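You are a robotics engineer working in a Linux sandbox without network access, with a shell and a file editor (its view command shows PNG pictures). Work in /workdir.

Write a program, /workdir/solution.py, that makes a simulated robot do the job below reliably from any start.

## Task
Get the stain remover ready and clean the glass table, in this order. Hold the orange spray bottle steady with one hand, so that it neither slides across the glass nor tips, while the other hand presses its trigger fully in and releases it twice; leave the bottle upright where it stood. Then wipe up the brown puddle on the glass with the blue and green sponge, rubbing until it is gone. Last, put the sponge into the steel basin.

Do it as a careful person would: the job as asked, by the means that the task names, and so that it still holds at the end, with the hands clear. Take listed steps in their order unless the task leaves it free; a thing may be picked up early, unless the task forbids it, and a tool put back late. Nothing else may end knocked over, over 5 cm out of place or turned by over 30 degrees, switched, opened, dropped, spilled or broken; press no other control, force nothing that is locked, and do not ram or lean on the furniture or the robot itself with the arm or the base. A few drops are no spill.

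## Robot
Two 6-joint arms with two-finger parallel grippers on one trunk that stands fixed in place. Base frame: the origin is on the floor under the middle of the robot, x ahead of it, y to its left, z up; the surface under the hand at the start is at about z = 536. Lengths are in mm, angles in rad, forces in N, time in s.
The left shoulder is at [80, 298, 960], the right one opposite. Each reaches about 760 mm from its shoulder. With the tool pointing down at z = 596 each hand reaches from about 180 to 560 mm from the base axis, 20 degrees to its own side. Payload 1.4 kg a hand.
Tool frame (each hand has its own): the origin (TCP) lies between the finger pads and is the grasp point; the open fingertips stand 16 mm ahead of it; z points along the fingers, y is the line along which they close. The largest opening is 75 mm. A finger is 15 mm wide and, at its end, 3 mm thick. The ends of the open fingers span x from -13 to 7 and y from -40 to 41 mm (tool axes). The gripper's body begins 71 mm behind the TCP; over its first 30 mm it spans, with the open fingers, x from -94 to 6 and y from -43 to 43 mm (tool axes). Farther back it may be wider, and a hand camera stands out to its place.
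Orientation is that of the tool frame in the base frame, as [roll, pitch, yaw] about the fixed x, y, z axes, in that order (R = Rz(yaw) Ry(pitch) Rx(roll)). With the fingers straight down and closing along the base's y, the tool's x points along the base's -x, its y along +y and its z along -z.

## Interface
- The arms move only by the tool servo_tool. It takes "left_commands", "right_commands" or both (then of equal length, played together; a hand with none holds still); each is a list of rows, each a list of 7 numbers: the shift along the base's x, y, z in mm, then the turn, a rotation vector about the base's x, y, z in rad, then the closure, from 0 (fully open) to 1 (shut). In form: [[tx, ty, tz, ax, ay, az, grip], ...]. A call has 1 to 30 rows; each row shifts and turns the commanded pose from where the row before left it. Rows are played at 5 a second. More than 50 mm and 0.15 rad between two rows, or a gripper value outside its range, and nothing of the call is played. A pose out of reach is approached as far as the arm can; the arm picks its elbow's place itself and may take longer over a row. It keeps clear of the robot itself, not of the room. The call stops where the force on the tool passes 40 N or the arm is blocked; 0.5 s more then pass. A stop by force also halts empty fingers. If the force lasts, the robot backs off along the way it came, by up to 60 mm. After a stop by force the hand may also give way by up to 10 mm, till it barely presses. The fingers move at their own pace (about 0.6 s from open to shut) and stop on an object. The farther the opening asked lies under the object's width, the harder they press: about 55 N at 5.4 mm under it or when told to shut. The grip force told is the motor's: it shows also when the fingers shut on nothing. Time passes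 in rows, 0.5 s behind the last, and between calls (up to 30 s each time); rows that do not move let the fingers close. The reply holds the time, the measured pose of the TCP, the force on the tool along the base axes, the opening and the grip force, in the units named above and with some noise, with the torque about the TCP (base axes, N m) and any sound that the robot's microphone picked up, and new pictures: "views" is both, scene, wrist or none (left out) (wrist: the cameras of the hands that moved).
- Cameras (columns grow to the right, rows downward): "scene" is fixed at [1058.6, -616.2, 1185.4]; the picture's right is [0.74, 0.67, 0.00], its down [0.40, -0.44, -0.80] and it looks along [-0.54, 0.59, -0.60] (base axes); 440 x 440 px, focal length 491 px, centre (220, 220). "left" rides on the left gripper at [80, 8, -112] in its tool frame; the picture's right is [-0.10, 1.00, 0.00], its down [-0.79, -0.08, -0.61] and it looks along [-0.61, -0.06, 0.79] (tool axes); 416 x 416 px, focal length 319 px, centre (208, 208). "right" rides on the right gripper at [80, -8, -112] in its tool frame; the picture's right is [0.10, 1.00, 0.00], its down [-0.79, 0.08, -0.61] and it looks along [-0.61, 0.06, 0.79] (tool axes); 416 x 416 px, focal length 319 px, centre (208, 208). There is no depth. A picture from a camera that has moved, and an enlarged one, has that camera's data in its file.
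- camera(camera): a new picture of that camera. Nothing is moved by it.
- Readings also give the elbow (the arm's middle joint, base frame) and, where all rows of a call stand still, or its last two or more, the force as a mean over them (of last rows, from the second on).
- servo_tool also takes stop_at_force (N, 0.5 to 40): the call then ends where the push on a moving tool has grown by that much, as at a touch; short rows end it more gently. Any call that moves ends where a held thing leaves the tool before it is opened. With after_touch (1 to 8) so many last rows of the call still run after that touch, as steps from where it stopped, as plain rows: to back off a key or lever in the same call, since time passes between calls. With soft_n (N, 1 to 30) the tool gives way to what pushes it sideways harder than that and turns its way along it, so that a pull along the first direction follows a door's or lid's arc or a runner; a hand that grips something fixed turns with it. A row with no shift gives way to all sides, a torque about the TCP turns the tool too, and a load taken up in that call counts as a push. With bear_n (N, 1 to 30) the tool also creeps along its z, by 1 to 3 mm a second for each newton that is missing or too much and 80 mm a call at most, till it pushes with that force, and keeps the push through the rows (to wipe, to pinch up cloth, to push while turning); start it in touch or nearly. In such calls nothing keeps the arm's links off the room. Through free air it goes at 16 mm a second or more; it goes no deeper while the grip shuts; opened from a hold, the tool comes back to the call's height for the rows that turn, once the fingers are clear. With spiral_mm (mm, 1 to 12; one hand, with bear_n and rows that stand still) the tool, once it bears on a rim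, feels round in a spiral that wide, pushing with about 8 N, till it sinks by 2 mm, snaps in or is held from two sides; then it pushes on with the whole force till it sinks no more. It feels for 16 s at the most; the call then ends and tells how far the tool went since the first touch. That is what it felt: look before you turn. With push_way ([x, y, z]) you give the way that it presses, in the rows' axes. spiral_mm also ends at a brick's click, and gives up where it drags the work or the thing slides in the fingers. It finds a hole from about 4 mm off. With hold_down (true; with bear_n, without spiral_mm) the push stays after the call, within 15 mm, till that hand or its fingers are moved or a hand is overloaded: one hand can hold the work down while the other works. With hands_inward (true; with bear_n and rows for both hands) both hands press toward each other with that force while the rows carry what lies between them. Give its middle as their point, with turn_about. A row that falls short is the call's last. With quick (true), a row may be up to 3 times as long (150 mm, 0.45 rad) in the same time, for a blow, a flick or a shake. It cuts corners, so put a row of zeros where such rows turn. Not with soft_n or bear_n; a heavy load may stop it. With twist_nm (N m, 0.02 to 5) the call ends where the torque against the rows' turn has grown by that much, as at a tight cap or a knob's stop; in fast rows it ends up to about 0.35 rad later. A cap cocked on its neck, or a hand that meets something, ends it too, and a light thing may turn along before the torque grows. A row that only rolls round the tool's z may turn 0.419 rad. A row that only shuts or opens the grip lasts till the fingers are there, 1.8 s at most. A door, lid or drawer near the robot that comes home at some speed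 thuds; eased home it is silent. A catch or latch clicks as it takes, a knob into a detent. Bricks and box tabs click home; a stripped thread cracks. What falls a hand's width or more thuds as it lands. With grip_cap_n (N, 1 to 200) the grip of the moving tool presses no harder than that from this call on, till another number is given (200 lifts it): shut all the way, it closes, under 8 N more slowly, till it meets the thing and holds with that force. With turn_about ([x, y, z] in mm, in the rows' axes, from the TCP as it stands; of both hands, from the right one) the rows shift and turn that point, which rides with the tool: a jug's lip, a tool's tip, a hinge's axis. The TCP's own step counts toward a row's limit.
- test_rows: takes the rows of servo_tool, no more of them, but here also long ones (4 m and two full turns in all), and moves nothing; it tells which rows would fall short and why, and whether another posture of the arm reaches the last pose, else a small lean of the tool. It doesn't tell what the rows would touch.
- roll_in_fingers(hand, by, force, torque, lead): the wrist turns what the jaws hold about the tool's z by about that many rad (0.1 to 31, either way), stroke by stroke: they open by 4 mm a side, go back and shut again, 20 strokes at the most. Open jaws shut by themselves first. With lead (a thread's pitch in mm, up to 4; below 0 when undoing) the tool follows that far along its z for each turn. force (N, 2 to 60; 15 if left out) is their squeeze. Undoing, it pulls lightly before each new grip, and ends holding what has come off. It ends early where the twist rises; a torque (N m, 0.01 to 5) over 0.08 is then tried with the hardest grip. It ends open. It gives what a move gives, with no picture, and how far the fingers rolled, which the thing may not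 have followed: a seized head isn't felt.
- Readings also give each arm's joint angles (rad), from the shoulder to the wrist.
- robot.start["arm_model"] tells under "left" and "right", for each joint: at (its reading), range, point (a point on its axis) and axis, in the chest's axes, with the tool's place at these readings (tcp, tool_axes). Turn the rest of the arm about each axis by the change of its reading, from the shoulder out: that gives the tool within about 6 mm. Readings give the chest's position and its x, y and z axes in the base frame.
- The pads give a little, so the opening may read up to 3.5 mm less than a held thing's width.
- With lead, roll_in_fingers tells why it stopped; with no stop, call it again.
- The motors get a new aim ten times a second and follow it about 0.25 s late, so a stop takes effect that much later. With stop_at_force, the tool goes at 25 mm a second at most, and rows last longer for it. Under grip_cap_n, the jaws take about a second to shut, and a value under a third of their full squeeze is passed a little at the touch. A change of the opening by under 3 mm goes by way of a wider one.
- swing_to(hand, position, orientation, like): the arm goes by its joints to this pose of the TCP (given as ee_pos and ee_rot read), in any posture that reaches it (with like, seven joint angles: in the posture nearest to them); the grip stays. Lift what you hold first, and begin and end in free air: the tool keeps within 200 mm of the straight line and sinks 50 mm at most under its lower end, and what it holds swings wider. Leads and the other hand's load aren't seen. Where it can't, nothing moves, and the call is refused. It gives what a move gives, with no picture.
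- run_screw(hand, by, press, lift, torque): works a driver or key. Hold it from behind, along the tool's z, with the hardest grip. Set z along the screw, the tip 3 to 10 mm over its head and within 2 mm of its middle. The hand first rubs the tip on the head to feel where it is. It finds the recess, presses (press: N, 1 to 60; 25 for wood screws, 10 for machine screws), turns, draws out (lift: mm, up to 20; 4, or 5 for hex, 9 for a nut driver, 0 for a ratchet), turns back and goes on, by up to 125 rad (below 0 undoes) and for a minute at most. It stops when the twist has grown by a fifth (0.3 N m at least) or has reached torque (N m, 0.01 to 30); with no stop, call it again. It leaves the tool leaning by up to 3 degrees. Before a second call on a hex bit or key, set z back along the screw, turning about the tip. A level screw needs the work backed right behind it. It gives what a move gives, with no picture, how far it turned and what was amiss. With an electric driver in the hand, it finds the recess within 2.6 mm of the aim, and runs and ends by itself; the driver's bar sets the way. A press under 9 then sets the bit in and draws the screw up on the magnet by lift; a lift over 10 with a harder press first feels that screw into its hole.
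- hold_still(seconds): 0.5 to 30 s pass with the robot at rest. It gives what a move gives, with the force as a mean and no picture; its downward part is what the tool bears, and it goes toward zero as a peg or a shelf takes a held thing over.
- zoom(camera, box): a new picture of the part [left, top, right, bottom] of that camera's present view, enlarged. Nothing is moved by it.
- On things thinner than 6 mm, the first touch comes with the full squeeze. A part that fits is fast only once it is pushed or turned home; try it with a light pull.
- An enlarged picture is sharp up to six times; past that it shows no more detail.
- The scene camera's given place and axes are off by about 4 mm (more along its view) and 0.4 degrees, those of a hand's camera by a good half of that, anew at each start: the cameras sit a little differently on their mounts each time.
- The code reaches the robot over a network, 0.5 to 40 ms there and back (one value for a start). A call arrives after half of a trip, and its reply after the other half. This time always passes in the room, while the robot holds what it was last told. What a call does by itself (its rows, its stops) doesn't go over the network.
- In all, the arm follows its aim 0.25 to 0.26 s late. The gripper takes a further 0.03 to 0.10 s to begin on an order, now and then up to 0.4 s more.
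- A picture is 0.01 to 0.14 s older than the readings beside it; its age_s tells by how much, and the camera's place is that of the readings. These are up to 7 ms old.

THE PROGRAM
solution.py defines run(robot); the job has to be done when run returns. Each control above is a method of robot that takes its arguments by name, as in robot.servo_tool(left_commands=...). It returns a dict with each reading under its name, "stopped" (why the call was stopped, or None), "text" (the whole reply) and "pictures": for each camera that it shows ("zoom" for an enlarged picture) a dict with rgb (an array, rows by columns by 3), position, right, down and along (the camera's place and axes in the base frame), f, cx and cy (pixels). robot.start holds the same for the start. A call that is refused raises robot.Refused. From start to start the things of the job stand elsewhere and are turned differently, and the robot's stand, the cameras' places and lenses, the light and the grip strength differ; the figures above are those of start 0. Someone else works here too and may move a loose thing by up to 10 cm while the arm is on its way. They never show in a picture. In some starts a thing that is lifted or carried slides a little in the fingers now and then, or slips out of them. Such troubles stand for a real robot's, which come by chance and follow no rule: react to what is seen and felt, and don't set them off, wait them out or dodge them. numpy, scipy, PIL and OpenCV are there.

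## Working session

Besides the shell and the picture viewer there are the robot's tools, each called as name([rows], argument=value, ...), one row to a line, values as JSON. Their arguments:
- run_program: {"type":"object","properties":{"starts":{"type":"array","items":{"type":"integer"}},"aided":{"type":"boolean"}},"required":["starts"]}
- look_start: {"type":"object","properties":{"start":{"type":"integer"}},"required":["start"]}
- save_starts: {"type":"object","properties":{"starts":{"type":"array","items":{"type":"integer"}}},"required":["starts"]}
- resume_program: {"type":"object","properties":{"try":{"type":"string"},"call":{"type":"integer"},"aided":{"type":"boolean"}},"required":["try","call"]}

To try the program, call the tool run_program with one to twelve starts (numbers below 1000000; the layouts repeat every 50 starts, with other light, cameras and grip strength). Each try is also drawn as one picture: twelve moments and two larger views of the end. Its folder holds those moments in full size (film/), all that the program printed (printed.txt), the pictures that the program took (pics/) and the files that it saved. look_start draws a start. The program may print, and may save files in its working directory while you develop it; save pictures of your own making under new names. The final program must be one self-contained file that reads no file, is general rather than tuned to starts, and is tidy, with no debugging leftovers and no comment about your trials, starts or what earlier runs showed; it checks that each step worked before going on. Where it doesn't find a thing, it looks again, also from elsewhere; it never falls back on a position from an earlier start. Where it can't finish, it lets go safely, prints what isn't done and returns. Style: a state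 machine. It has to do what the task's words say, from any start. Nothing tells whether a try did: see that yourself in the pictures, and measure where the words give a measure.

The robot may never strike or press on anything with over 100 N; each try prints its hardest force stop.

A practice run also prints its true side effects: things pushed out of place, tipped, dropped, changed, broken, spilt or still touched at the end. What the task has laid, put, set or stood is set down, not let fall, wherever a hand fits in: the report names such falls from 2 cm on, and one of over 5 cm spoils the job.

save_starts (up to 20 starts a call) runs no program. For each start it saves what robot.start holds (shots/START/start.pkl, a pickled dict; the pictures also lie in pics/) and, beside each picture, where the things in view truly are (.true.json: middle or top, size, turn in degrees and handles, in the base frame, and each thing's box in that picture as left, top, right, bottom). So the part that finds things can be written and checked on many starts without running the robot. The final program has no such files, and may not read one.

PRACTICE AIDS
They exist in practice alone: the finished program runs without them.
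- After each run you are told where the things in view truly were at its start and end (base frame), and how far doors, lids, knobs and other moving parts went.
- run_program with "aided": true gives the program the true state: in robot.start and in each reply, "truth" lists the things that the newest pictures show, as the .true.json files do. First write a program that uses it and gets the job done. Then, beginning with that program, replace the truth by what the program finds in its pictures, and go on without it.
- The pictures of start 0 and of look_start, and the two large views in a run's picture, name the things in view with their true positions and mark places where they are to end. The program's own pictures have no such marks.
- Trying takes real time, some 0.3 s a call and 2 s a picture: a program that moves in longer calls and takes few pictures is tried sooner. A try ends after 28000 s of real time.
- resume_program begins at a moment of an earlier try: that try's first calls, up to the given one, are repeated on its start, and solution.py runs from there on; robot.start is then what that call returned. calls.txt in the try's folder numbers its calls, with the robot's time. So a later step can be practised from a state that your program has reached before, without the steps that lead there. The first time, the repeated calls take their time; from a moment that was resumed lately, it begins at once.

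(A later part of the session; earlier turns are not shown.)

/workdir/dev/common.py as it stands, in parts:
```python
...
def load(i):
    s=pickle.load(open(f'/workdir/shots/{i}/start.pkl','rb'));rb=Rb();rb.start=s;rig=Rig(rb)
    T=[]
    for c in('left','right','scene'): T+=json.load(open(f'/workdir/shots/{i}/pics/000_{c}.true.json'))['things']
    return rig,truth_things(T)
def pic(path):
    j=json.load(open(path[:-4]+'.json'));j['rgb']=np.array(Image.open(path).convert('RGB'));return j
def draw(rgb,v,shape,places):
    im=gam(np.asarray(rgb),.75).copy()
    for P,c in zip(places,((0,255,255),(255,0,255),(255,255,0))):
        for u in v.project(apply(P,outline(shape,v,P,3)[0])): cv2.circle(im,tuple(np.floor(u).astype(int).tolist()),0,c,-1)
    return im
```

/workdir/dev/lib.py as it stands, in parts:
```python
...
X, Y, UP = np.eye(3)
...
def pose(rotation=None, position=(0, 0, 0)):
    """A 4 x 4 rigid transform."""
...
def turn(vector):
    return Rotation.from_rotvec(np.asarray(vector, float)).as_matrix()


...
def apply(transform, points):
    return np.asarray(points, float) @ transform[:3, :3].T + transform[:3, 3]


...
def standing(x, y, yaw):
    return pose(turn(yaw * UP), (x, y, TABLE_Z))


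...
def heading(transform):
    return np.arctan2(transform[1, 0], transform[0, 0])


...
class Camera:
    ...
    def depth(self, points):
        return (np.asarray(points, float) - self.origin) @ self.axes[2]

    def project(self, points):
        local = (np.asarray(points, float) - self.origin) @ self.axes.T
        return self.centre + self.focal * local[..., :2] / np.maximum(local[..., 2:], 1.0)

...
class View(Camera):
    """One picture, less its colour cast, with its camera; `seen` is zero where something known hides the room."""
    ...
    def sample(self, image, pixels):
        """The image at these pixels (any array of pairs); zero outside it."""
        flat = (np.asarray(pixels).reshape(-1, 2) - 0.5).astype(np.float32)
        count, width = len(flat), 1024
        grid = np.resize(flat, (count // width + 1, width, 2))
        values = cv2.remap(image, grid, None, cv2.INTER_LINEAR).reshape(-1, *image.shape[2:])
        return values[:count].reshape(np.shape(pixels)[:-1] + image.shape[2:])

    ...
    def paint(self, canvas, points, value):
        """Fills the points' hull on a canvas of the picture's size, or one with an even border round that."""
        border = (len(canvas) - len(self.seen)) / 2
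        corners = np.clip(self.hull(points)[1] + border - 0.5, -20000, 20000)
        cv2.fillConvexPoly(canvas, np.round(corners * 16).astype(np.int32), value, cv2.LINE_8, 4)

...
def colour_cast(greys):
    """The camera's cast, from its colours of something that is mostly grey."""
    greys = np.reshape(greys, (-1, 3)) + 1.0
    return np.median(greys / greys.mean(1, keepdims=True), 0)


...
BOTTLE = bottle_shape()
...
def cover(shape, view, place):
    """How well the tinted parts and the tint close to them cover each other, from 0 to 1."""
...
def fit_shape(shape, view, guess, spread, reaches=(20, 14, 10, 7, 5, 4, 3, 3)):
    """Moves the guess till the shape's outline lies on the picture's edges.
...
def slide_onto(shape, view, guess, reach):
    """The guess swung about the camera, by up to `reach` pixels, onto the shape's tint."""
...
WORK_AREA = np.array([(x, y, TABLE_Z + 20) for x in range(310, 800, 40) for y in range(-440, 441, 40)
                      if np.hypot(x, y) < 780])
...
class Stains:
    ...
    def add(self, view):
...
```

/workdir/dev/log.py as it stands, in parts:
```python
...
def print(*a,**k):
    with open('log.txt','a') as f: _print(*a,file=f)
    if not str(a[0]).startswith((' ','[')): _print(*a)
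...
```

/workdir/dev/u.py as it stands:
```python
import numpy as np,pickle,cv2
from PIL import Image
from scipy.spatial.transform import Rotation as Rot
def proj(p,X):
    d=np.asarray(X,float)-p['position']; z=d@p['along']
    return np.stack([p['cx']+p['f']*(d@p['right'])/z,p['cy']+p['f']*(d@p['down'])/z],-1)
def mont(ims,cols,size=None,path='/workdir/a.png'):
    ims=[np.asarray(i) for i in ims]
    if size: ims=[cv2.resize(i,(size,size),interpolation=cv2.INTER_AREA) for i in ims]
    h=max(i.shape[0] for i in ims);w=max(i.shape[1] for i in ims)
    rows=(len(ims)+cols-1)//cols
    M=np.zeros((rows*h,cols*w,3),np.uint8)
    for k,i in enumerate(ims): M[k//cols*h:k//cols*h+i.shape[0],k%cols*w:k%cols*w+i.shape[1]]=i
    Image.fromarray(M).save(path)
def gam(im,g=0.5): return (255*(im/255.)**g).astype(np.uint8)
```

View /workdir/a.png

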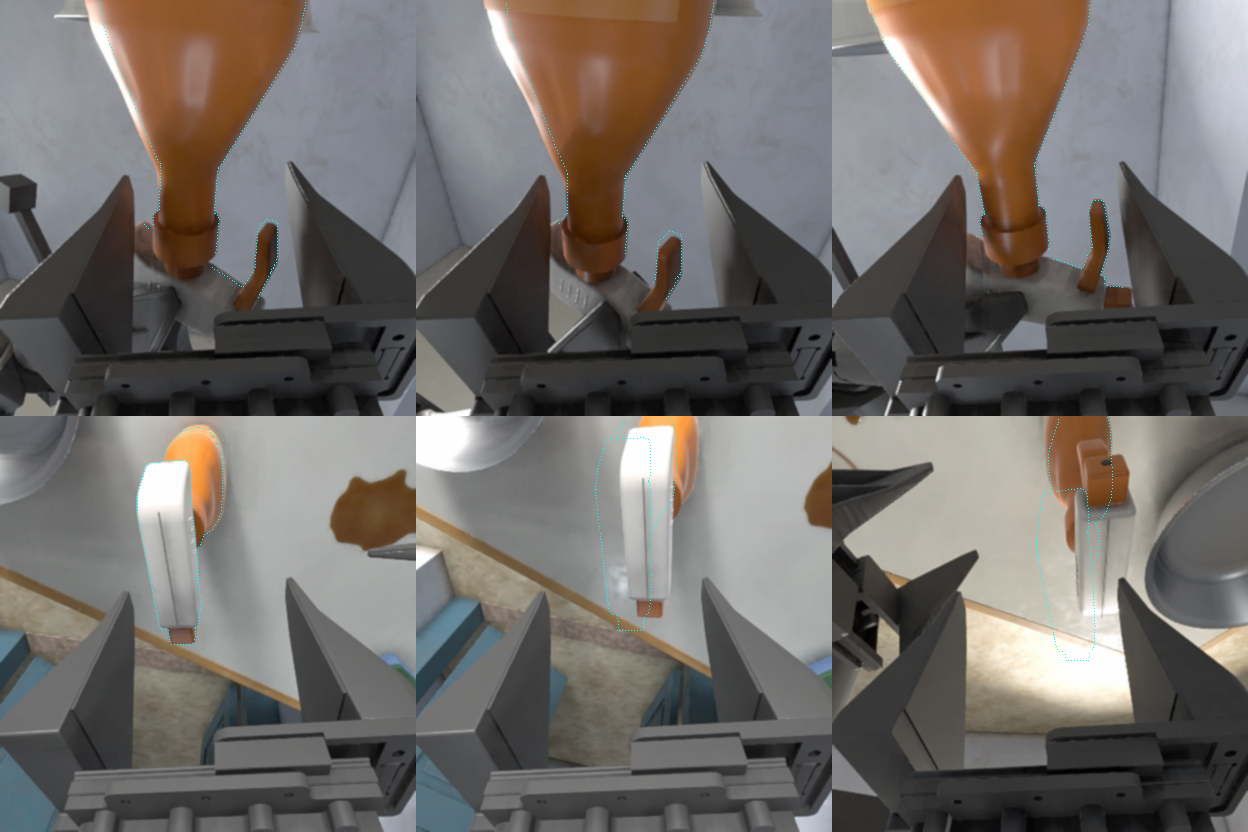

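```bash
cd /workdir; cat src/65_scout.py src/40_finding.py; sed -n '/^\[214\]/,/^\[236\]/p' runs/066_start267/log.txt | cut -c1-200; ls runs/066_start267/pics | sed -n 1,400p | tr '\n' ' ' | cut -c1-3000
```

```text
# --------------------------------------------------------------------------- keeping track of the things

class Scout:
    """Finds the things with the scene camera or, where that fails, with a hand's, and keeps their places."""

    UNKNOWN = np.array([[450.0, 0.0, TABLE_Z + 235 - 5000, 5000.0]])
    LOOKOUTS = 5

    def __init__(self, rig):
        self.rig = rig
        self.bottle = self.basin = self.sponge = None
        self.parking = {hand: self.parking_for(hand.arm) for hand in rig.hands}

    def parking_for(self, arm):
        """The tool pose above the things at which the arm hides the least from the scene camera."""
        points = np.vstack([WORK_AREA, WORK_AREA[np.abs(WORK_AREA[:, 1]) < 220] + 180 * UP])

        def merit(tool):
            q, room = arm.solve(tool)
            balls = arm.balls(q)
            is_free = room > 0.1 and clearances(balls, self.UNKNOWN).min() > 20
            return is_free, round(unblocked(self.rig.camera.origin, points, balls).mean(), 2)

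        spots = itertools.product((330, 380), (330, 430, 230), (900, 1000))
        return max((pointing_down((x, y * arm.side, z)) for x, y, z in spots), key=merit)

    def things(self, but=None):
        return [thing for thing in (self.bottle, self.basin, self.sponge) if thing and thing is not but]

    def obstacles(self, but=None):
        """Balls over the things; till bottle and basin are found, one that covers all that may stand there."""
        return np.vstack([thing.balls for thing in self.things(but)]) if self.bottle and self.basin else self.UNKNOWN

    def park(self, hand):
        if distance(hand.reported, self.parking[hand]) > 30:
            hand.travel(hand.truly(self.parking[hand]), self.obstacles())

    def without(self, things, view):
        for thing in filter(None, things):
            view.hide(thing.place, thing.shape.solids, 6 / max(view.depth(thing.middle), 100))
        return view

    def lookouts(self, points):
        """Hands and tool poses above the things, with scores for how many of the points their cameras show."""
        points = points[::len(points) // 80 + 1]
        screens = [thing.balls for thing in self.things()]
        for hand, x, y, yaw, tilt in itertools.product(self.rig.hands, range(240, 561, 80), range(-400, 401, 80),
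                                                       (-0.7, 0, 0.7), (-0.3, 0, 0.3)):
            azimuth = np.arctan2(y - hand.arm.root[1], x - hand.arm.root[0])
            tool = pointing_down((x, y, TABLE_Z + 300), azimuth + yaw) @ pose(turn(tilt * Y))
            if hand.room(tool) > 0.1 and not any(distance(tool, old) < 100 for old in hand.tried[-2:]):
                balls = np.vstack([hand.arm.balls(hand.arm.solve(tool)[0]), self.rig.other(hand).balls()])
                hand.camera.place = hand.eye_at(tool)
                score = hand.camera.would_show(points, np.vstack([balls, *screens])).mean()
                if self.bottle:
                    score *= 1 + hand.camera.would_show(self.bottle.balls[:, :3], balls).mean() ** 4
                yield hand, tool, score - 0.03 * (abs(yaw) + abs(tilt))

    def look_over(self, points):
        """A hand's view of these points. Where the bottle shows in it, that tells how the camera truly lies."""
        lookouts = sorted(self.lookouts(points), key=last, reverse=True)
        hand = lookouts[0][0]
        tools = [tool for owner, tool, _ in lookouts if owner is hand]
        hand.tried.append(hand.travel_to_first(tools, self.obstacles()))
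        view = hand.look()
        if self.bottle:
            with contextlib.suppress(Setback):
                hand.correct(hand.recognise(BOTTLE, self.bottle.place, view), self.bottle.place)
                view.place = hand.eye_at(hand.tool)
        self.park(hand)
        return view

    def search(self, name, sight, screens):
        """What `sight` finds in the scene view, or else in hand views of the parts that were not seen yet."""
        unseen = WORK_AREA
        for attempt in range(1 + self.LOOKOUTS):
            view = self.without(screens, self.look_over(unseen) if attempt else self.rig.look())
            thing = sight(view)
            if thing:
                return thing
            unseen = unseen[~view.shows(unseen)]
            unseen = unseen if len(unseen) > 2 else WORK_AREA
        raise Setback(f"the {name} is not to be seen")

    def sight(self, shapes, view, screens):
        """The thing of one of these shapes that the view shows, or None."""
        for spot in likely_spots(shapes[0], view):
            close = view
            if view.fixed:
                close = self.without(screens, self.rig.look(spot + shapes[0].middle, 70 + shapes[0].size.max() / 2))
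            thing, score = max((fit_on_table(shape, close, spot) for shape in shapes), key=last)
            if score > 0.68:
                return thing
        return None

    def sight_bottle(self, view):
        return self.sight([BOTTLE], view, [])

    def sight_sponge(self, view):
        return self.sight(SPONGES, view, [self.bottle])

    def sight_basin(self, view):
        basin, score = find_rim(view)
        if view.fixed:
            basin, score = find_rim(self.without([self.bottle], self.rig.look(basin.middle, 190)))
        return basin if score > 0.42 else None

    def sight_again(self, thing):
        screens = [] if thing is self.bottle else [self.bottle]
        return self.sight([thing.shape], self.without(screens, self.rig.look()), screens)

    def find_bottle(self):
        self.bottle = self.search("bottle", self.sight_bottle, [])

    def find_basin(self):
        self.basin = self.search("basin", self.sight_basin, [self.bottle])

    def find_sponge(self):
        self.sponge = self.search("sponge", self.sight_sponge, [self.bottle])

    def glance(self):
        """Follows bottle and basin, as far as the scene camera sees them, in case someone has moved them."""
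        view = self.rig.look()
        self.bottle = self.sight_bottle(view) or self.bottle
        self.basin = self.sight_basin(self.without([self.bottle], view)) or self.basin

    def find_puddle(self):
        """The table's cells around the puddle, and its points."""
        stains = Stains()
        stains.add(self.without(self.things(), self.rig.look()))
        patch, whole = stains.puddle()
        if patch is not None:
            closer = Stains()
            closer.add(self.without(self.things(), self.rig.look(Stains.GRID[patch].mean(0), 170)))
            stains = closer if closer.puddle()[1] else stains
        for _ in range(self.LOOKOUTS):
            patch, whole = stains.puddle()
            if whole:
                break
            near = np.linalg.norm(Stains.GRID - self.bottle.place[:3, 3], axis=2) < 330
            wanted = ~stains.seen & (near if patch is None else stains.widened(patch, 90))
            stains.add(self.without(self.things(), self.look_over(Stains.GRID[wanted if wanted.any() else near])))
        patch, whole = stains.puddle()
        if patch is None:
            raise Setback("the puddle is not to be seen")
        region = stains.widened(patch, 14)
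        return region, stains.remains(region)

    def find_remains(self, region):
        """The points of the region that are still brown."""
        stains = Stains()
        stains.add(self.without(self.things(), self.rig.look(Stains.GRID[region].mean(0), 170)))
        covered = np.any([cdist(Stains.GRID[region], thing.balls[:, :3]).min(1) < 45 for thing in self.things()], 0)
        for _ in range(2):
            unseen = ~stains.seen[region] & ~covered
            if unseen.mean() > 0.01:
                stains.add(self.without(self.things(), self.look_over(Stains.GRID[region][unseen])))
        return stains.remains(region)

    def sponge_is_in_basin(self):
        return (shows_sponge_in(self.basin, self.rig.look(self.basin.middle, 190)) or
                shows_sponge_in(self.basin, self.look_over(apply(self.basin.place, ring(30, 50, 50)))))


# --------------------------------------------------------------------------- finding things

AREA = np.array([[150.0, -560.0], [900.0, 600.0]])
WORK_AREA = np.array([(x, y, TABLE_Z + 20) for x in range(310, 800, 40) for y in range(-440, 441, 40)
                      if np.hypot(x, y) < 780])


def level_grid(height, step):
    """Points over the whole area, as rows along y and columns along x."""
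    xs, ys = np.meshgrid(*(np.arange(low, high, step) for low, high in AREA.T))
    return np.dstack([xs, ys, np.full(xs.shape, height)])


def peaks(scores, points, count, apart):
    """The best points that lie at least so far apart, with their scores."""
    scores, points = scores.ravel().copy(), points.reshape(-1, 3)
    for _ in range(count):
        best = scores.argmax()
        yield points[best], float(scores[best])
        scores[np.linalg.norm(points - points[best], axis=1) < apart] = -np.inf


def likely_spots(shape, view):
    """Places on the table where a patch of the shape's tint and size stands out."""
    grid = level_grid(TABLE_Z, 8.0)
    sideways = np.cross(grid - view.origin, UP)
    sideways /= np.linalg.norm(sideways, axis=2, keepdims=True) + 1e-9

    def tint(marks):
        points = np.stack([grid + side * sideways + height * UP for side, height in marks])
        return view.sample(view.tints[shape.tint] * view.seen, view.project(points)).mean(0)

    inside = [(side * near, height) for near, _, height in shape.girths for side in (-1, 0, 1)]
    outside = [(side * far, height) for _, far, height in shape.girths for side in (-1, 1)]
    return [spot for spot, score in peaks(tint(inside) - tint(outside), grid, 3, 70) if score > 0.25]


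def fit_on_table(shape, view, spot):
    """The shape as it best stands near the spot, and how well it fits there."""
    def stood(place, yaw):
        return standing(*view.on_level(apply(place, shape.middle), TABLE_Z + shape.middle[2])[:2], yaw)

    reach = 35 * view.focal / view.depth(spot)
    guesses = sorted((stood(slide_onto(shape, view, standing(*spot[:2], yaw), reach), yaw)
                      for yaw in np.arange(0, shape.period, np.pi / 8)), key=lambda guess: -cover(shape, view, guess))
    spread = np.array([12, 12, 4, 0.005, 0.005, 0.3] if view.fixed else [12, 12, 11, 0.07, 0.07, 0.3])
    fits = [fit_shape(shape, view, guess, spread, (14, 10, 7, 5, 4, 3)) for guess in guesses[:len(guesses) // 3 + 1]]
    place, score = max(fits, key=last)
    return Thing(shape, stood(place, heading(place)) if view.fixed else levelled(place, view.origin)), score


def find_rim(view):
    """The basin, and how well the part of its rim that is in view shows."""
    step = 2.0
    grid = level_grid(TABLE_Z + BASIN_HEIGHT, step)
    image = np.log(view.sample(view.colour.mean(2), view.project(grid)) + 12)
    seen = cv2.erode(view.shows(grid).astype(np.float32), disc(2))
    slope = (cv2.Sobel(image, cv2.CV_32F, 1, 0) + 1j * cv2.Sobel(image, cv2.CV_32F, 0, 1)) / 8
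    edges = seen * slope ** 2 / (np.abs(slope) ** 2 + 0.012 ** 2)
    span = np.arange(-BASIN_RADIUS - 12, BASIN_RADIUS + 12.1, step)
    offsets = span[None, :] + 1j * span[:, None]
    band = np.exp(-0.5 * ((np.abs(offsets) - BASIN_RADIUS) / 2.5) ** 2)
    radial = band * np.exp(2j * np.angle(offsets))

    def along_rim(values, weights):
        return cv2.filter2D(values.astype(np.float32), -1, (weights / band.sum()).astype(np.float32),
                            borderType=cv2.BORDER_CONSTANT)

    scores = along_rim(edges.real, radial.real) + along_rim(edges.imag, radial.imag)
    middle, score = next(peaks(scores / np.maximum(along_rim(seen, band), 0.5), grid, 1, 0))
    return Thing(BASIN, standing(*middle[:2], 0)), score


def shows_sponge_in(basin, view):
    """Whether a good part of the sponge shows within the basin's rim."""
    inside = np.zeros(view.seen.shape, np.uint8)
    view.paint(inside, apply(basin.place, ring(BASIN_HEIGHT, BASIN_RADIUS - 10, BASIN_RADIUS - 10)), 1)
    pixel = view.depth(basin.place[:3, 3]) / view.focal
    return ((view.tints["blue-green"] > 0.8) * view.seen * inside).sum() * pixel ** 2 > 1200


class Stains:
    """A map of the table's level, put together from several views: what has been seen, and how brown it is."""

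    CELL, FAINT, STRONG = 2.0, 0.2, 0.36
    GRID = level_grid(TABLE_Z, CELL)

    def __init__(self):
        self.seen = np.zeros(self.GRID.shape[:2], bool)
        self.tone = np.zeros(self.seen.shape)

    def add(self, view):
        rays = self.GRID - view.origin
        seen = self.widened(view.shows(self.GRID) & (-rays[..., 2] > 0.4 * np.linalg.norm(rays, axis=2)), -2)
        red, _, blue = cv2.split(view.sample(view.colour, view.project(self.GRID)))
        tone = cv2.GaussianBlur(np.log((red + 8) / (blue + 8)), (0, 0), 0.7)
        glass = seen & (np.abs(tone) < 0.25)
        if glass.any():
            fresh = seen & ~self.widened(self.seen, -6)
            self.tone[fresh] = np.maximum(self.tone, tone - np.median(tone[glass]))[fresh]
            self.seen |= seen

    def widened(self, cells, by):
        change = cv2.dilate if by > 0 else cv2.erode
        return change(cells.astype(np.uint8), disc(abs(by) / self.CELL)) > 0

    def patches(self, cells, least_area):
        count, labels, stats, _ = cv2.connectedComponentsWithStats(cells.astype(np.uint8))
        return [labels == k for k in range(1, count) if stats[k, cv2.CC_STAT_AREA] * self.CELL ** 2 >= least_area]

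    def puddle(self):
        """The thickest compact brown patch with clean glass around it (or None), and whether it is a whole puddle."""
        def thickness(patch):
            return cv2.distanceTransform(patch.astype(np.uint8), cv2.DIST_L2, 3).max() * self.CELL

        def stands_alone(patch):
            around = self.tone[self.widened(patch, 24) & ~self.widened(patch, 8) & self.seen]
            return np.ptp(self.GRID[patch], axis=0).max() < 180 and (around > 0.15).sum() < 0.15 * around.size

        def is_whole(patch):
            return thickness(patch) > 25 and self.seen[self.widened(patch, 4) & ~patch].mean() > 0.85

        filled = self.widened(self.widened(self.tone > self.STRONG, 4), -4)
        patch = max(filter(stands_alone, self.patches(filled, 200)), key=thickness, default=None)
        return patch, patch is not None and is_whole(patch)

    def remains(self, region):
        """The points of the clearly brown patches that lie mostly in the region."""
        patches = [patch for patch in self.patches((self.tone > self.FAINT) & self.widened(region, 70), 8)
                   if region[patch].mean() > 0.6 and self.tone[patch].max() > self.STRONG]
        return self.GRID[np.any([np.zeros_like(region), *patches], axis=0)]


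[214] t=228 survey
     [216] fit orange 224 scene [538.8  -5.1] 0.73
     [217] rim [ 638. -212.] 0.67
     [218] rim [ 638. -210.] 0.62
     [220] fit blue-green 32 scene [513.5 395.9] 0.99
     [220] fit blue-green 62 scene [528.5 383.2] 0.72
    bottle [538.8  -5.1] err[ 5.2 -5. ] 1d basin [ 638. -210.] err[ 6. -1.] 0d sponge [513.5 395.9] err[ 5.5 -7.1] -0d B[538.0, 7.0, 648.0] -122.0 0
[220] t=228 aim
     [224] fit orange 224 scene [539.   -5.3] 0.73
[224] t=239 aim
     [230] fit orange 224 scene [539.   -5.2] 0.76
     [231] see right orange [0.7, 0.7] c0.68 d[-4.1  0.7 -3.4] r[0.3 0.7 0.9] rel[  17.6 -112.3  117.7] sh[ 5.5 -8.7 -2.9] tw[-1.5 -0.6  0.1]
     [235] fit orange 224 scene [539.1  -5.3] 0.76
     [236] see left orange [0.57, 0.59] c0.70 d[2.  3.6 1.8] r[ 0.5  1.8 -0.4] rel[-54.9 -39.2 316.9] sh[20.2 -0.9 -9.9] tw[ 7.8  5.6 -3.4]
[236] t=261 take_hold
000_left.json 000_left.png 000_right.json 000_right.png 000_scene.json 000_scene.png 005_scene.json 005_scene.png 006_zoom.json 006_zoom.png 007_scene.json 007_scene.png 008_zoom.json 008_zoom.png 009_scene.json 009_scene.png 010_zoom.json 010_zoom.png 015_scene.json 015_scene.png 016_zoom.json 016_zoom.png 017_left.json 017_left.png 021_scene.json 021_scene.png 022_zoom.json 022_zoom.png 023_right.json 023_right.png 027_right.json 027_right.png 031_right.json 031_right.png 035_right.json 035_right.png 038_right.json 038_right.png 043_left.json 043_left.png 047_left.json 047_left.png 052_left.json 052_left.png 055_left.json 055_left.png 057_left.json 057_left.png 062_left.json 062_left.png 069_left.json 069_left.png 071_left.json 071_left.png 073_scene.json 073_scene.png 074_left.json 074_left.png 076_scene.json 076_scene.png 077_left.json 077_left.png 078_scene.json 078_scene.png 079_left.json 079_left.png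 081_scene.json 081_scene.png 082_left.json 082_left.png 083_scene.json 083_scene.png 084_zoom.json 084_zoom.png 085_zoom.json 085_zoom.png 100_scene.json 100_scene.png 101_zoom.json 101_zoom.png 102_scene.json 102_scene.png 103_zoom.json 103_zoom.png 104_scene.json 104_scene.png 105_zoom.json 105_zoom.png 111_scene.json 111_scene.png 112_zoom.json 112_zoom.png 113_right.json 113_right.png 117_scene.json 117_scene.png 118_zoom.json 118_zoom.png 119_left.json 119_left.png 122_left.json 122_left.png 131_left.json 131_left.png 132_scene.json 132_scene.png 133_zoom.json 133_zoom.png 134_zoom.json 134_zoom.png 143_scene.json 143_scene.png 144_zoom.json 144_zoom.png 145_scene.json 145_scene.png 146_zoom.json 146_zoom.png 147_scene.json 147_scene.png 148_zoom.json 148_zoom.png 152_scene.json 152_scene.png 153_zoom.json 153_zoom.png 154_left.json 154_left.png 157_scene.json 157_scene.png 158_zoom.json 158_zoom.png 159_right.json 159_right.png 162_right.json 162_right.png 164_right.json 164_right.png 170_right.json 170_right.png 173_right.json 173_right.png 177_left.json 177_left.png 182_left.json 182_left.png 186_left.json 186_left.png 190_left.json 190_left.png 193_left.json 193_left.png 198_left.json 198_left.png 202_left.json 202_left.png 207_left.json 207_left.png 211_left.json 211_left.png 213_scene.json 213_scene.png 214_left.json 214_left.png 216_scene.json 216_scene.png 217_left.json 217_left.png 218_scene.json 218_scene.png 219_left.json 219_left.png 221_scene.json 221_scene.png 222_left.json 222_left.png 223_scene.json 223_scene.png 224_zoom.json 224_zoom.png 225_zoom.json 225_zoom.png 238_scene.json 238_scene.png 239_zoom.json 239_zoom.png 240_scene.json 240_scene.png 241_zoom.json 241_zoom.png 242_scene.json 242_scene.png 243_zoom.json 243_zoom.png 246_scene.json 246_scene.png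 247_zoom.json 247_zoom.png 253_scene.json 253_scene.png 254_zoom.json 254_zoom.png 255_right.json 255_right.png 258_scene.json 258_scene.png 259_zoom.json 259_zoom.png 260_left.json 260_left.png 263_left.json 263_left.png 264_scene.json 264_scene.png 265_zoom.json 265
```

```bash
cd /workdir; cat src/30_vision.py
```

```text
# --------------------------------------------------------------------------- pictures

class Camera:
    """A pinhole camera; its place has the picture's right, its down and the line of sight as axes."""

    def __init__(self, picture):
        axes = np.array([picture["right"], picture["down"], picture["along"]], float).T
        self.place = pose(axes, picture["position"])
        self.focal = picture["f"]
        self.centre = np.array([picture["cx"], picture["cy"]], float)
        self.size = np.array(np.shape(picture["rgb"])[1::-1])

    @property
    def origin(self):
        return self.place[:3, 3]

    @property
    def axes(self):
        return self.place[:3, :3].T

    def depth(self, points):
        return (np.asarray(points, float) - self.origin) @ self.axes[2]

    def project(self, points):
        local = (np.asarray(points, float) - self.origin) @ self.axes.T
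        return self.centre + self.focal * local[..., :2] / np.maximum(local[..., 2:], 1.0)

    def ray(self, pixel):
        return np.append((pixel - self.centre) / self.focal, 1.0) @ self.axes

    def on_level(self, point, height):
        """Where the line of sight through this point meets the height."""
        ray = point - self.origin
        return self.origin + ray * (height - self.origin[2]) / ray[2]

    def would_show(self, points, balls):
        pixels = self.project(points)
        return ((pixels > 12) & (pixels < self.size - 12)).all(1) & unblocked(self.origin, points, balls)


class View(Camera):
    """One picture, less its colour cast, with its camera; `seen` is zero where something known hides the room."""

    def __init__(self, picture, cast=1.0, fixed=False):
        super().__init__(picture)
        self.fixed = fixed
        raw = cv2.GaussianBlur(np.asarray(picture["rgb"], np.float32), (0, 0), 0.8)
        overexposed = ramp(raw.max(2, keepdims=True), 190, 245)
        self.colour = raw / np.float32(cast) ** (1 - overexposed)
        self.seen = np.ones(self.colour.shape[:2], np.float32)
        red, green, blue = cv2.split(self.colour)
        self.tints = {
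            "orange": ramp(excess(red, green), 0.10, 0.22),
            "blue-green": ramp(excess(np.maximum(green, blue), red), 0.09, 0.20),
            "dark": 4 * ramp(-np.log(red + green + blue + 30), -7.0, -3.4),
        }

    def shows(self, points):
        return (self.sample(self.seen, self.project(points)) > 0.99) & (self.depth(points) > 20)

    def sample(self, image, pixels):
        """The image at these pixels (any array of pairs); zero outside it."""
        flat = (np.asarray(pixels).reshape(-1, 2) - 0.5).astype(np.float32)
        count, width = len(flat), 1024
        grid = np.resize(flat, (count // width + 1, width, 2))
        values = cv2.remap(image, grid, None, cv2.INTER_LINEAR).reshape(-1, *image.shape[2:])
        return values[:count].reshape(np.shape(pixels)[:-1] + image.shape[2:])

    def hull(self, points):
        pixels = self.project(points)
        index = cv2.convexHull(pixels.astype(np.float32), returnPoints=False)[:, 0]
        return index, pixels[index]

    def paint(self, canvas, points, value):
        """Fills the points' hull on a canvas of the picture's size, or one with an even border round that."""
        border = (len(canvas) - len(self.seen)) / 2
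        corners = np.clip(self.hull(points)[1] + border - 0.5, -20000, 20000)
        cv2.fillConvexPoly(canvas, np.round(corners * 16).astype(np.int32), value, cv2.LINE_8, 4)

    def hide(self, place, solids, margin):
        """Marks what these convex solids cover, and a margin (rad) around it, as not seen."""
        hidden = np.zeros(self.seen.shape, np.uint8)
        for corners in solids:
            if self.depth(apply(place, corners)).min() > 5:
                self.paint(hidden, apply(place, corners), 1)
        self.seen[grown(hidden, margin * self.focal) > 0] = 0

    def hide_balls(self, balls):
        for *centre, radius in balls:
            depth = self.depth(centre)
            if depth > radius + 5:
                pixel = np.round(self.project(centre)).astype(int)
                cv2.circle(self.seen, tuple(map(int, pixel)), int(self.focal * (radius + 4) / depth), 0, -1)


def grown(mask, radius):
    return cv2.dilate(mask, disc(radius))


def disc(radius):
    return cv2.getStructuringElement(cv2.MORPH_ELLIPSE, (2 * int(radius) + 1,) * 2)


def colour_cast(greys):
    """The camera's cast, from its colours of something that is mostly grey."""
    greys = np.reshape(greys, (-1, 3)) + 1.0
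    return np.median(greys / greys.mean(1, keepdims=True), 0)


def excess(first, second):
    return (first - second) / (first + second + 12)


def ramp(values, low, high):
    return np.clip((values - low) / (high - low), 0, 1).astype(np.float32)


def hand_solids(opening):
    """Convex pieces of the fingers and the palm, in the tool frame."""
    levels = [(16, -5, 0, 3), (-20, -35, 2, 8), (-40, -55, 3, 17), (-58, -94, 4, 27), (-72, -94, 4, 27)]
    solids = [np.array([(x, s * (opening / 2 + y), z) for z, far, inner, outer in pair
                        for x in (far, 7) for y in (inner, outer)], float)
              for pair in itertools.pairwise(levels) for s in (-1, 1)]
    return solids + [np.array(list(itertools.product((-94, 7), (-66, 66), (-64, -92))), float)]


# --------------------------------------------------------------------------- shapes and their fit

def ring(z, a, b, power=2.0, count=32):
    steps = np.linspace(0, 2 * np.pi, count, endpoint=False)
    cos, sin = np.cos(steps), np.sin(steps)
    return np.column_stack([a * np.sign(cos) * np.abs(cos) ** (2 / power),
                            b * np.sign(sin) * np.abs(sin) ** (2 / power), np.full(count, float(z))])


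def tube(radius, low, high):
    return np.vstack([ring(low, radius, radius, count=24), ring(high, radius, radius, count=24)])


def slab(profile, half_width):
    return np.array([(x, y, z) for x, z in profile for y in (-half_width, half_width)], float)


def rounded_slab(profile, half_width, radius):
    profile = np.array(profile, float)
    edges = np.roll(profile, -1, 0) - profile
    after = np.column_stack([-edges[:, 1], edges[:, 0]]) / np.linalg.norm(edges, axis=1)[:, None]
    after *= np.sign((profile.mean(0) - profile[0]) @ after[0])
    before = np.roll(after, 1, 0)
    inward = (after + before) / (1 + (after * before).sum(1))[:, None]
    return np.vstack([slab(profile + a * radius * inward, half_width - b * radius)
                      for a, b in ((0, 1), (0.3, 0.3), (1, 0))])


@dataclass
class Shape:
    """A thing as convex parts (tinted or not, corners), standing on its origin.

    `girths` are (half width surely inside, half width surely outside, height) and `period` is the turn after
    which it looks the same. The first `lower` parts lie behind the untinted ones when it is seen from above.
    """

    parts: list
    tint: str
    middle: tuple
    balls: np.ndarray = None
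    girths: tuple = ()
    period: float = 2 * np.pi
    lower: int = 0

    @property
    def solids(self):
        return [corners for _, corners in self.parts]

    @property
    def size(self):
        return np.ptp(np.vstack(self.solids), axis=0)


def bottle_shape():
    """The spray bottle, with its nozzle toward +x."""
    body = np.vstack([ring(0, 39, 24.4, 2.6), ring(3.5, 40.8, 25.9, 2.6), ring(74, 40.8, 25.9, 2.6),
                      ring(83.5, 39.5, 23, 2.7), ring(126.5, 17.5, 16.6, 2.3), ring(136.3, 13.5, 13.5)])
    orange = [body, tube(13.5, 135, 163), tube(16.4, 161.7, 179.5), tube(11.2, 179, 195),
              slab([(44, 206), (57.5, 206), (57.5, 220.6), (44, 220.6)], 7.4),
              slab([(30, 202), (39.4, 202), (46.6, 174.5), (39.7, 174.5)], 6.1),
              slab([(38.5, 155), (43.6, 155), (46.6, 174.5), (39.7, 174.5)], 6.1)]
    crown = [(-19.7, 188.7), (-32, 213.1), (-23.7, 220.1)]
    head = [rounded_slab(crown + [(43.5, 223.7), (43.5, 202.4), (14.2, 192.8)], 12, 2.6),
            rounded_slab([(-19.7, 188.7), (-33.8, 178.4), (-40.1, 183.6)] + crown[1:], 12, 2.6)]
    balls = [(x, 0, z, 29) for x in (-15, 15) for z in (18, 45, 72)]
    balls += [(0, 0, 102, 29), (0, 0, 135, 17), (0, 0, 168, 18), (42, 0, 165, 11), (38, 0, 190, 12),
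              (-30, 0, 192, 16), (-18, 0, 208, 18), (5, 0, 208, 19), (28, 0, 211, 18), (48, 0, 213, 13)]
    return Shape([(True, part) for part in orange] + [(False, part) for part in head],
                 "orange", (0, 0, 150), np.array(balls, float),
                 girths=((18, 55, 10), (18, 55, 50), (16, 52, 80), (12, 45, 100), (8, 36, 120), (6, 30, 145)), lower=3)


def block(length, width, height):
    """The sponge, lying on a face of this length and width."""
    corner = np.linspace(0, np.pi / 2, 5)
    solid = np.array([(a * (length / 2 - 7 + radius * np.cos(t)), b * (width / 2 - 7 + radius * np.sin(t)), z)
                      for z, radius in ((0, 6), (2, 7), (height - 2, 7), (height, 6))
                      for a in (-1, 1) for b in (-1, 1) for t in corner])
    balls = list(itertools.product(*(np.linspace(15 - size / 2, size / 2 - 15, round(size / 30)) + shift
                                     for size, shift in ((length, 0), (width, 0), (height, height / 2))), [19]))
    return Shape([(True, solid)], "blue-green", (0, 0, height / 2), np.array(balls, float),
                 girths=tuple((width / 3, 66, z) for z in (0, height / 2, height)), period=np.pi)


def fingers_shape(opening):
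    """The ends of both fingers, in the tool frame."""
    levels = [(14.9, -3.1, 6, 0, 2.1), (13, -6.9, 7, 0, 2.3), (-8, -25.1, 7, 0.6, 5.8), (-28, -42, 7, 2, 12.1)]
    return Shape([(True, np.array([(x, s * (opening / 2 + y), z) for z, far, near, inner, outer in pair
                                   for x in (far, near) for y in (inner, outer)], float))
                  for pair in itertools.pairwise(levels) for s in (-1, 1)], "dark", (0, 0, 0))


BOTTLE = bottle_shape()
SPONGES = [block(94, 63.5, 32), block(94, 34, 62)]
BASIN_RADIUS, BASIN_HEIGHT, BASIN_FLOOR = 120.0, 77.0, 3.0
BASIN = Shape([(False, np.vstack([ring(0, 88, 88), ring(BASIN_HEIGHT, 125, 125)]))], "dark", (0, 0, BASIN_HEIGHT),
              np.array([(*point, 9) for z, radius in ((BASIN_HEIGHT - 6, 116), (48, 106), (22, 94))
                        for point in ring(z, radius, radius, count=36)]))


@dataclass
class Thing:
    shape: Shape
    place: np.ndarray

    @property
    def middle(self):
        return apply(self.place, self.shape.middle)

    @property
    def balls(self):
        return placed(self.place, self.shape.balls)

    def offset(self, place):
        """How far the thing would stand out from where it is, if it stood at this place."""
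        return cdist(apply(place, self.shape.balls[:, :3]), self.balls[:, :3]).min(1).max()


def silhouette(view, place, parts):
    mask = np.zeros(view.seen.shape, np.uint8)
    for _, corners in parts:
        view.paint(mask, apply(place, corners), 1)
    return mask.astype(np.float32)


def tinted_area(shape, view, place, border=0):
    """Where the shape's tint shows, with nearer parts painted over farther ones."""
    mask = np.zeros(np.add(view.seen.shape, 2 * border), np.uint8)
    for tint, corners in sorted(shape.parts, key=lambda part: -view.depth(apply(place, part[1].mean(0)))):
        view.paint(mask, apply(place, corners), int(tint))
    return mask.astype(np.float32)


def cover(shape, view, place):
    """How well the tinted parts and the tint close to them cover each other, from 0 to 1."""
    mask = tinted_area(shape, view, place)
    grow = 2 * int(15 * view.focal / max(view.depth(place[:3, 3]), 50)) + 1
    near = cv2.dilate(mask, np.ones((grow, grow), np.uint8)) * view.seen
    tint = view.tints[shape.tint]
    whole = np.maximum(tint, mask) * near + 0.3 * mask * (1 - view.seen)
    return float((tint * mask * near).sum() / whole.sum().clip(1))


def outline(shape, view, place, spacing=4.0):
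    """Points of the shape (own frame) on its visible outline, their normals in the picture, and their kind.

    The kind is 1 where the tint lies inside, -1 where it lies outside and 0 for an edge without it.
    """
    points, normals, tinted = [], [], []
    for tint, corners in shape.parts:
        index, pixels = view.hull(apply(place, corners))
        edges = np.roll(pixels, -1, 0) - pixels
        lengths = np.linalg.norm(edges, axis=1) + 1e-9
        marks = np.concatenate([[0], np.cumsum(lengths)])
        along = np.arange(spacing / 2, marks[-1], max(spacing, marks[-1] / 400))
        k = np.searchsorted(marks, along, "right") - 1
        share = ((along - marks[k]) / lengths[k])[:, None]
        points.append(corners[index[k]] * (1 - share) + corners[np.roll(index, -1)[k]] * share)
        normals.append(np.column_stack([edges[k, 1], -edges[k, 0]]) / lengths[k, None])
        tinted.append(np.full(len(k), tint))
    points, normals, tinted = np.vstack(points), np.vstack(normals), np.concatenate(tinted)
    probes = view.project(apply(place, points))[:, None] + np.array([-4, 2.5, 5])[:, None] * normals[:, None]

    def beside(parts):
        return view.sample(silhouette(view, place, parts), probes[:, 1:])

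    keep, kinds = beside(shape.parts).max(1) < 0.3, tinted.astype(int)
    lower, upper = shape.parts[:shape.lower], shape.parts[shape.lower:]
    if lower and apply(np.linalg.inv(place), view.origin)[2] > points[:, 2].max():
        over = ~tinted & (beside(lower).min(1) > 0.7) & (beside(upper).max(1) < 0.3)
        keep, kinds[over] = keep | over, -1
    keep &= view.sample(view.seen, probes).min(1) > 0.99
    return points[keep], normals[keep], kinds[keep]


def find_edges(view, tint, pixels, normals, kinds, reach):
    """How far along each normal the picture's edge lies, and how sure that is."""
    steps = np.arange(-reach - 2, reach + 2.1, 0.5)
    line = pixels[:, None] + steps[None, :, None] * normals[:, None]
    tone, colour = view.sample(view.tints[tint], line), view.sample(view.colour, line)
    seen = view.sample(view.seen, line) > 0.99
    contrast = np.linalg.norm(colour[:, 2:-6] - colour[:, 6:-2], axis=2) / 60
    drop = np.clip(kinds[:, None] * (tone[:, :-8] - tone[:, 8:]), 0, 1) * np.sqrt(contrast)
    strength = np.where(kinds[:, None] != 0, drop, contrast) * (seen[:, :-8] & seen[:, 8:])
    strength *= np.exp(-0.5 * (steps[4:-4] / reach) ** 2)
    best = strength.max(1)
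    return steps[4:-4][strength.argmax(1)], np.clip(2 * best, 0, 1) * (best > 0.08)


def fit_shape(shape, view, guess, spread, reaches=(20, 14, 10, 7, 5, 4, 3, 3)):
    """Moves the guess till the shape's outline lies on the picture's edges.

    `spread` tells how far the guess may be off: three shifts (mm) and three turns (rad).
    Gives the place and a score up to 1 for how well outline and tint were found there.
    """
    pivot = apply(guess, shape.middle)
    state = np.zeros(6)

    def moved(change):
        rotation = turn(change[3:])
        return pose(rotation, pivot + change[:3] - rotation @ pivot) @ guess

    found = 0.0
    for reach in reaches:
        place = moved(state * spread)
        points, normals, kinds = outline(shape, view, place)
        tinted = kinds != 0
        if tinted.sum() < 15:
            return guess, 0.0
        pixels = view.project(apply(place, points))
        offsets, weights = find_edges(view, shape.tint, pixels, normals, kinds, reach)
        found = float(np.mean(((np.abs(offsets) < 2) & (weights > 0))[tinted]))
        weights = weights * np.where(tinted, 1.0, 0.7 * (reach <= 10))
        targets, scale = pixels + offsets[:, None] * normals, max(1.0, reach / 4)

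        def misfit(trial):
            error = ((view.project(apply(moved(trial * spread), points)) - targets) * normals).sum(1) / scale
            return np.concatenate([0.5 * weights * error / (1 + error ** 2) ** 0.4, trial])

        state = least_squares(misfit, state, max_nfev=8).x
    place = moved(state * spread)
    return place, (found + cover(shape, view, place)) / 2 if shape.girths else found


def slide_onto(shape, view, guess, reach):
    """The guess swung about the camera, by up to `reach` pixels, onto the shape's tint."""
    border = 2 * int(reach / 2)
    mask = tinted_area(shape, view, guess, border)
    pattern = mask - 0.6 * cv2.dilate(mask, np.ones((25, 25), np.uint8)) * (1 - mask)
    image = (view.tints[shape.tint] - 0.25) * view.seen
    halved = (cv2.resize(a, None, fx=0.5, fy=0.5, interpolation=cv2.INTER_AREA) for a in (pattern, image))
    offset = border - 2 * np.array(cv2.minMaxLoc(cv2.matchTemplate(*halved, cv2.TM_CCORR))[3])
    pixel = np.clip(view.project(apply(guess, shape.middle)), 0, view.size)
    return swung(guess, view.origin, view.ray(pixel), view.ray(pixel + offset))
```

```bash
cd /workdir/dev; cat > tflip.py <<'EOF'
from common import *
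import sys
rig,th=load(17)
ims=[]
for f in sys.argv[1:]:
    p=pic('/workdir/runs/'+f);v=View(p,rig.cast,fixed=True)
    import re
    b=th['bottle'].place
    r=[]
    for flip in (0,np.pi):
        g=standing(539,-5.2,heading(b)+flip)
        P,s=fit_shape(BOTTLE,v,g,np.array([12,12,4,.005,.005,.3]),(14,10,7,5,4,3));r.append(P);print(f,flip,round(s,3),cover(BOTTLE,v,P))
    ims.append(draw(p['rgb'],v,BOTTLE,r))
mont(ims,3)
EOF
python3 tflip.py 066_start267/pics/006_zoom.png 066_start267/pics/239_zoom.png 066_start267/pics/247_zoom.png  066_start267/pics/254_zoom.png 066_start267/pics/259_zoom.png; grep -h "fit orange" ../runs/066_start267/log.txt | head -20
```

```text
066_start267/pics/006_zoom.png 0 0.735 0.6415502429008484
066_start267/pics/006_zoom.png 3.141592653589793 0.695 0.667614221572876
066_start267/pics/239_zoom.png 0 0.742 0.6395698189735413
066_start267/pics/239_zoom.png 3.141592653589793 0.687 0.6615005731582642
066_start267/pics/247_zoom.png 0 0.741 0.6409570574760437
066_start267/pics/247_zoom.png 3.141592653589793 0.686 0.663904070854187
066_start267/pics/254_zoom.png 0 0.735 0.6408690214157104
066_start267/pics/254_zoom.png 3.141592653589793 0.69 0.6629032492637634
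066_start267/pics/259_zoom.png 0 0.742 0.6411921381950378
066_start267/pics/259_zoom.png 3.141592653589793 0.678 0.6627489924430847
     [6] fit orange 224 scene [541.9  -7.2] 0.74
     [14] fit orange 224 scene [541.8  -7.1] 0.77
     [19] fit orange 224 scene [541.9  -7.2] 0.78
     [75] fit orange 224 scene [540.2  -6.5] 0.83
     [89] fit orange 224 scene [541.2  -6.5] 0.73
     [98] fit orange 224 scene [541.2  -6.5] 0.74
     [103] fit orange 224 scene [541.1  -6.5] 0.74
     [117] fit orange 224 scene [541.3  -6.6] 0.76
     [127] fit orange 224 scene [541.2  -6.5] 0.73
     [135] fit orange 224 scene [541.2  -6.5] 0.75
     [140] fit orange 224 scene [541.2  -6.5] 0.76
     [202] fit orange 224 scene [538.8  -4.8] 0.80
     [216] fit orange 224 scene [538.8  -5.1] 0.73
     [224] fit orange 224 scene [539.   -5.3] 0.73
     [230] fit orange 224 scene [539.   -5.2] 0.76
     [235] fit orange 224 scene [539.1  -5.3] 0.76
     [241] fit orange 224 scene [539.   -5.2] 0.76
     [251] fit orange 224 scene [538.8  -5.1] 0.73
     [259] fit orange 224 scene [538.8  -5.1] 0.73
     [264] fit orange 224 scene [538.8  -5. ] 0.73
```

View /workdir/a.png

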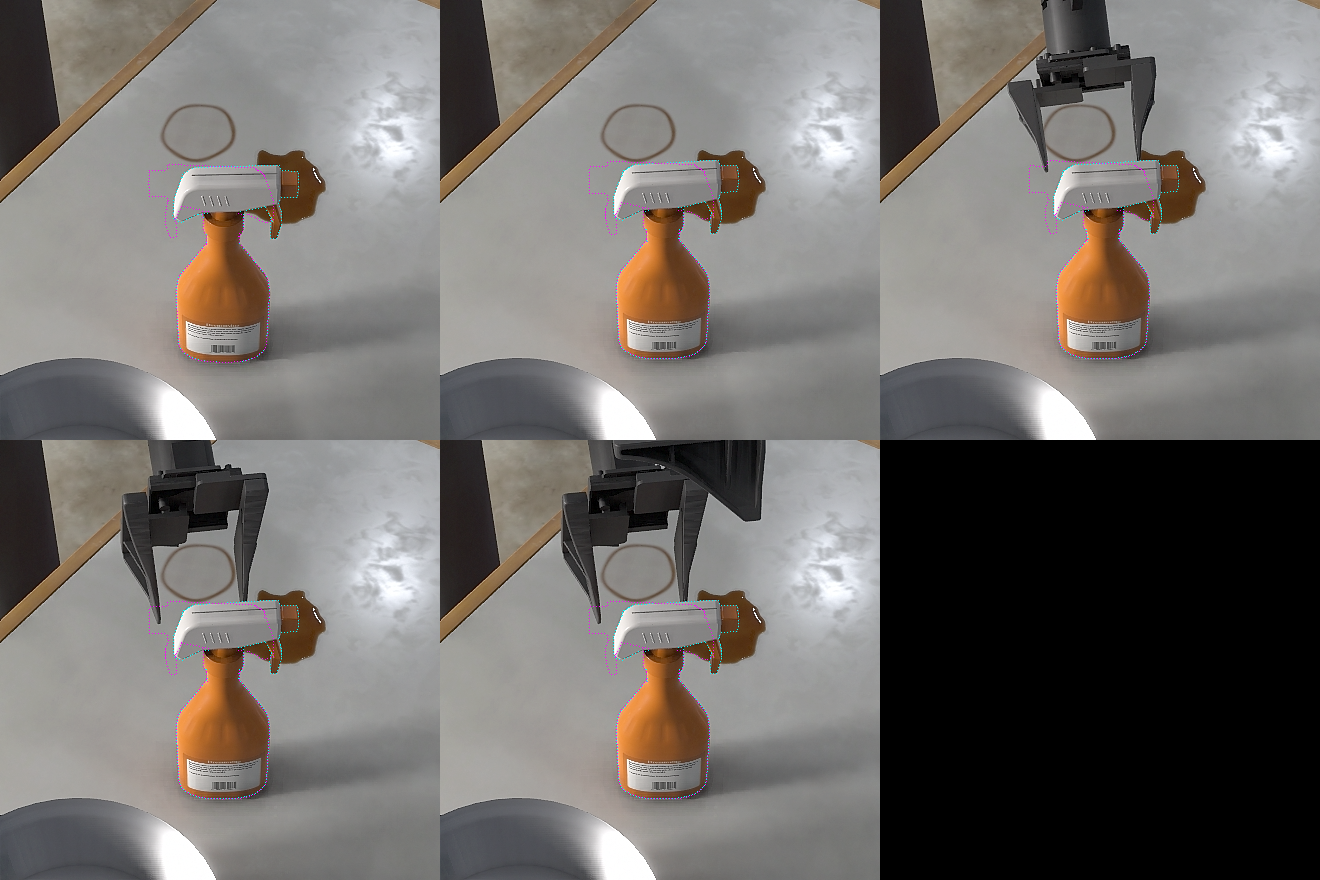

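```bash
cd /workdir/dev; cat > tflip2.py <<'EOF'
from common import *
import glob,re,os,sys
def parts_shown(shape, view, place):
    labels = np.zeros(view.seen.shape, np.uint8)
    for k,(tint, corners) in sorted(enumerate(shape.parts,1), key=lambda part: -view.depth(apply(place, part[1][1].mean(0)))):
        view.paint(labels, apply(place, corners), k*int(tint))
    ev=(2*view.tints[shape.tint]-1)*view.seen
    n=len(shape.parts)+1
    return (np.bincount(labels.ravel(),ev.ravel(),n)/(np.bincount(labels.ravel(),None,n)+20))[1:].sum()/sum(t for t,_ in shape.parts)
seen=set();out=[]
L={}
for d in sorted(glob.glob('/workdir/runs/0[3-6]*_start*')):
    s=int(d.split('start')[1])
    if s in seen: continue
    z=sorted(glob.glob(d+'/pics/*_zoom.png'))
    if not z or not os.path.exists(f'/workdir/shots/{s%50}'): continue
    seen.add(s)
    if s%50 not in L: L[s%50]=load(s%50)
    rig,th=L[s%50]
    sc=View(pic(d+'/pics/000_scene.png'));cast=colour_cast(sc.sample(sc.colour,sc.project(WORK_AREA)))
    v=View(pic(z[0]),cast,fixed=True);b=th['bottle'].place
    if np.abs(v.project(apply(b,(0,0,150)))-220).max()>60: continue
    g0=slide_onto(BOTTLE,v,b,40);r=[]
    for flip in (0,np.pi):
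        g=g0@pose(turn(flip*UP))
        P,sx=fit_shape(BOTTLE,v,g,np.array([12,12,4,.005,.005,.3]),(14,10,7,5,4,3));r.append((sx,parts_shown(BOTTLE,v,P)))
    r=np.array(r);out.append((r[0,0]-r[1,0],r[0,1]-r[1,1],s,*r.ravel()))
np.set_printoptions(precision=3)
out=np.array(sorted(out));print(len(out));print(out[:25]);print(out[np.argsort(out[:,1])][:15])
EOF
python3 tflip2.py
```

```text
81
[[  0.036   0.68  267.      0.738   0.716   0.703   0.036]
 [  0.058   0.641 167.      0.754   0.675   0.696   0.034]
 [  0.079   0.796 114.      0.743   0.742   0.664  -0.055]
 [  0.08    0.715  59.      0.823   0.782   0.743   0.067]
 [  0.108   0.71   16.      0.834   0.786   0.727   0.076]
 [  0.11    0.645 107.      0.821   0.691   0.711   0.047]
 [  0.112   0.62  117.      0.822   0.654   0.71    0.035]
 [  0.112   0.538 112.      0.836   0.555   0.724   0.016]
 [  0.114   0.753 153.      0.765   0.837   0.652   0.084]
 [  0.114   0.594 122.      0.853   0.849   0.739   0.255]
 [  0.117   0.13   17.      0.823   0.651   0.706   0.52 ]
 [  0.126   0.597  57.      0.835   0.635   0.709   0.038]
 [  0.127   0.508   7.      0.855   0.552   0.728   0.044]
 [  0.134   0.667 276.      0.866   0.785   0.732   0.118]
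 [  0.137   0.634 168.      0.872   0.68    0.734   0.047]
 [  0.137   0.567   3.      0.888   0.634   0.751   0.067]
 [  0.141   0.629 123.      0.856   0.668   0.715   0.04 ]
 [  0.141   0.607 157.      0.853   0.647   0.712   0.039]
 [  0.141   0.636 118.      0.872   0.671   0.731   0.035]
 [  0.142   0.589  55.      0.84    0.565   0.698  -0.024]
 [  0.144   0.594   8.      0.876   0.65    0.732   0.056]
 [  0.145   0.712  18.      0.88    0.748   0.736   0.036]
 [  0.146   0.821 115.      0.87    0.862   0.725   0.04 ]
 [  0.146   0.605  24.      0.863   0.627   0.717   0.022]
 [  0.148   0.553  23.      0.849   0.605   0.701   0.052]]
[[  0.117   0.13   17.      0.823   0.651   0.706   0.52 ]
 [  0.208   0.306   6.      0.878   0.689   0.67    0.383]
 [  0.127   0.508   7.      0.855   0.552   0.728   0.044]
 [  0.112   0.538 112.      0.836   0.555   0.724   0.016]
 [  0.148   0.553  23.      0.849   0.605   0.701   0.052]
 [  0.137   0.567   3.      0.888   0.634   0.751   0.067]
 [  0.173   0.567  56.      0.878   0.606   0.704   0.039]
 [  0.174   0.579   1.      0.878   0.63    0.704   0.051]
 [  0.142   0.589  55.      0.84    0.565   0.698  -0.024]
 [  0.114   0.594 122.      0.853   0.849   0.739   0.255]
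 [  0.144   0.594   8.      0.876   0.65    0.732   0.056]
 [  0.126   0.597  57.      0.835   0.635   0.709   0.038]
 [  0.181   0.601  14.      0.872   0.668   0.691   0.067]
 [  0.148   0.602  53.      0.893   0.648   0.745   0.046]
 [  0.173   0.605 113.      0.87    0.614   0.697   0.009]]
```

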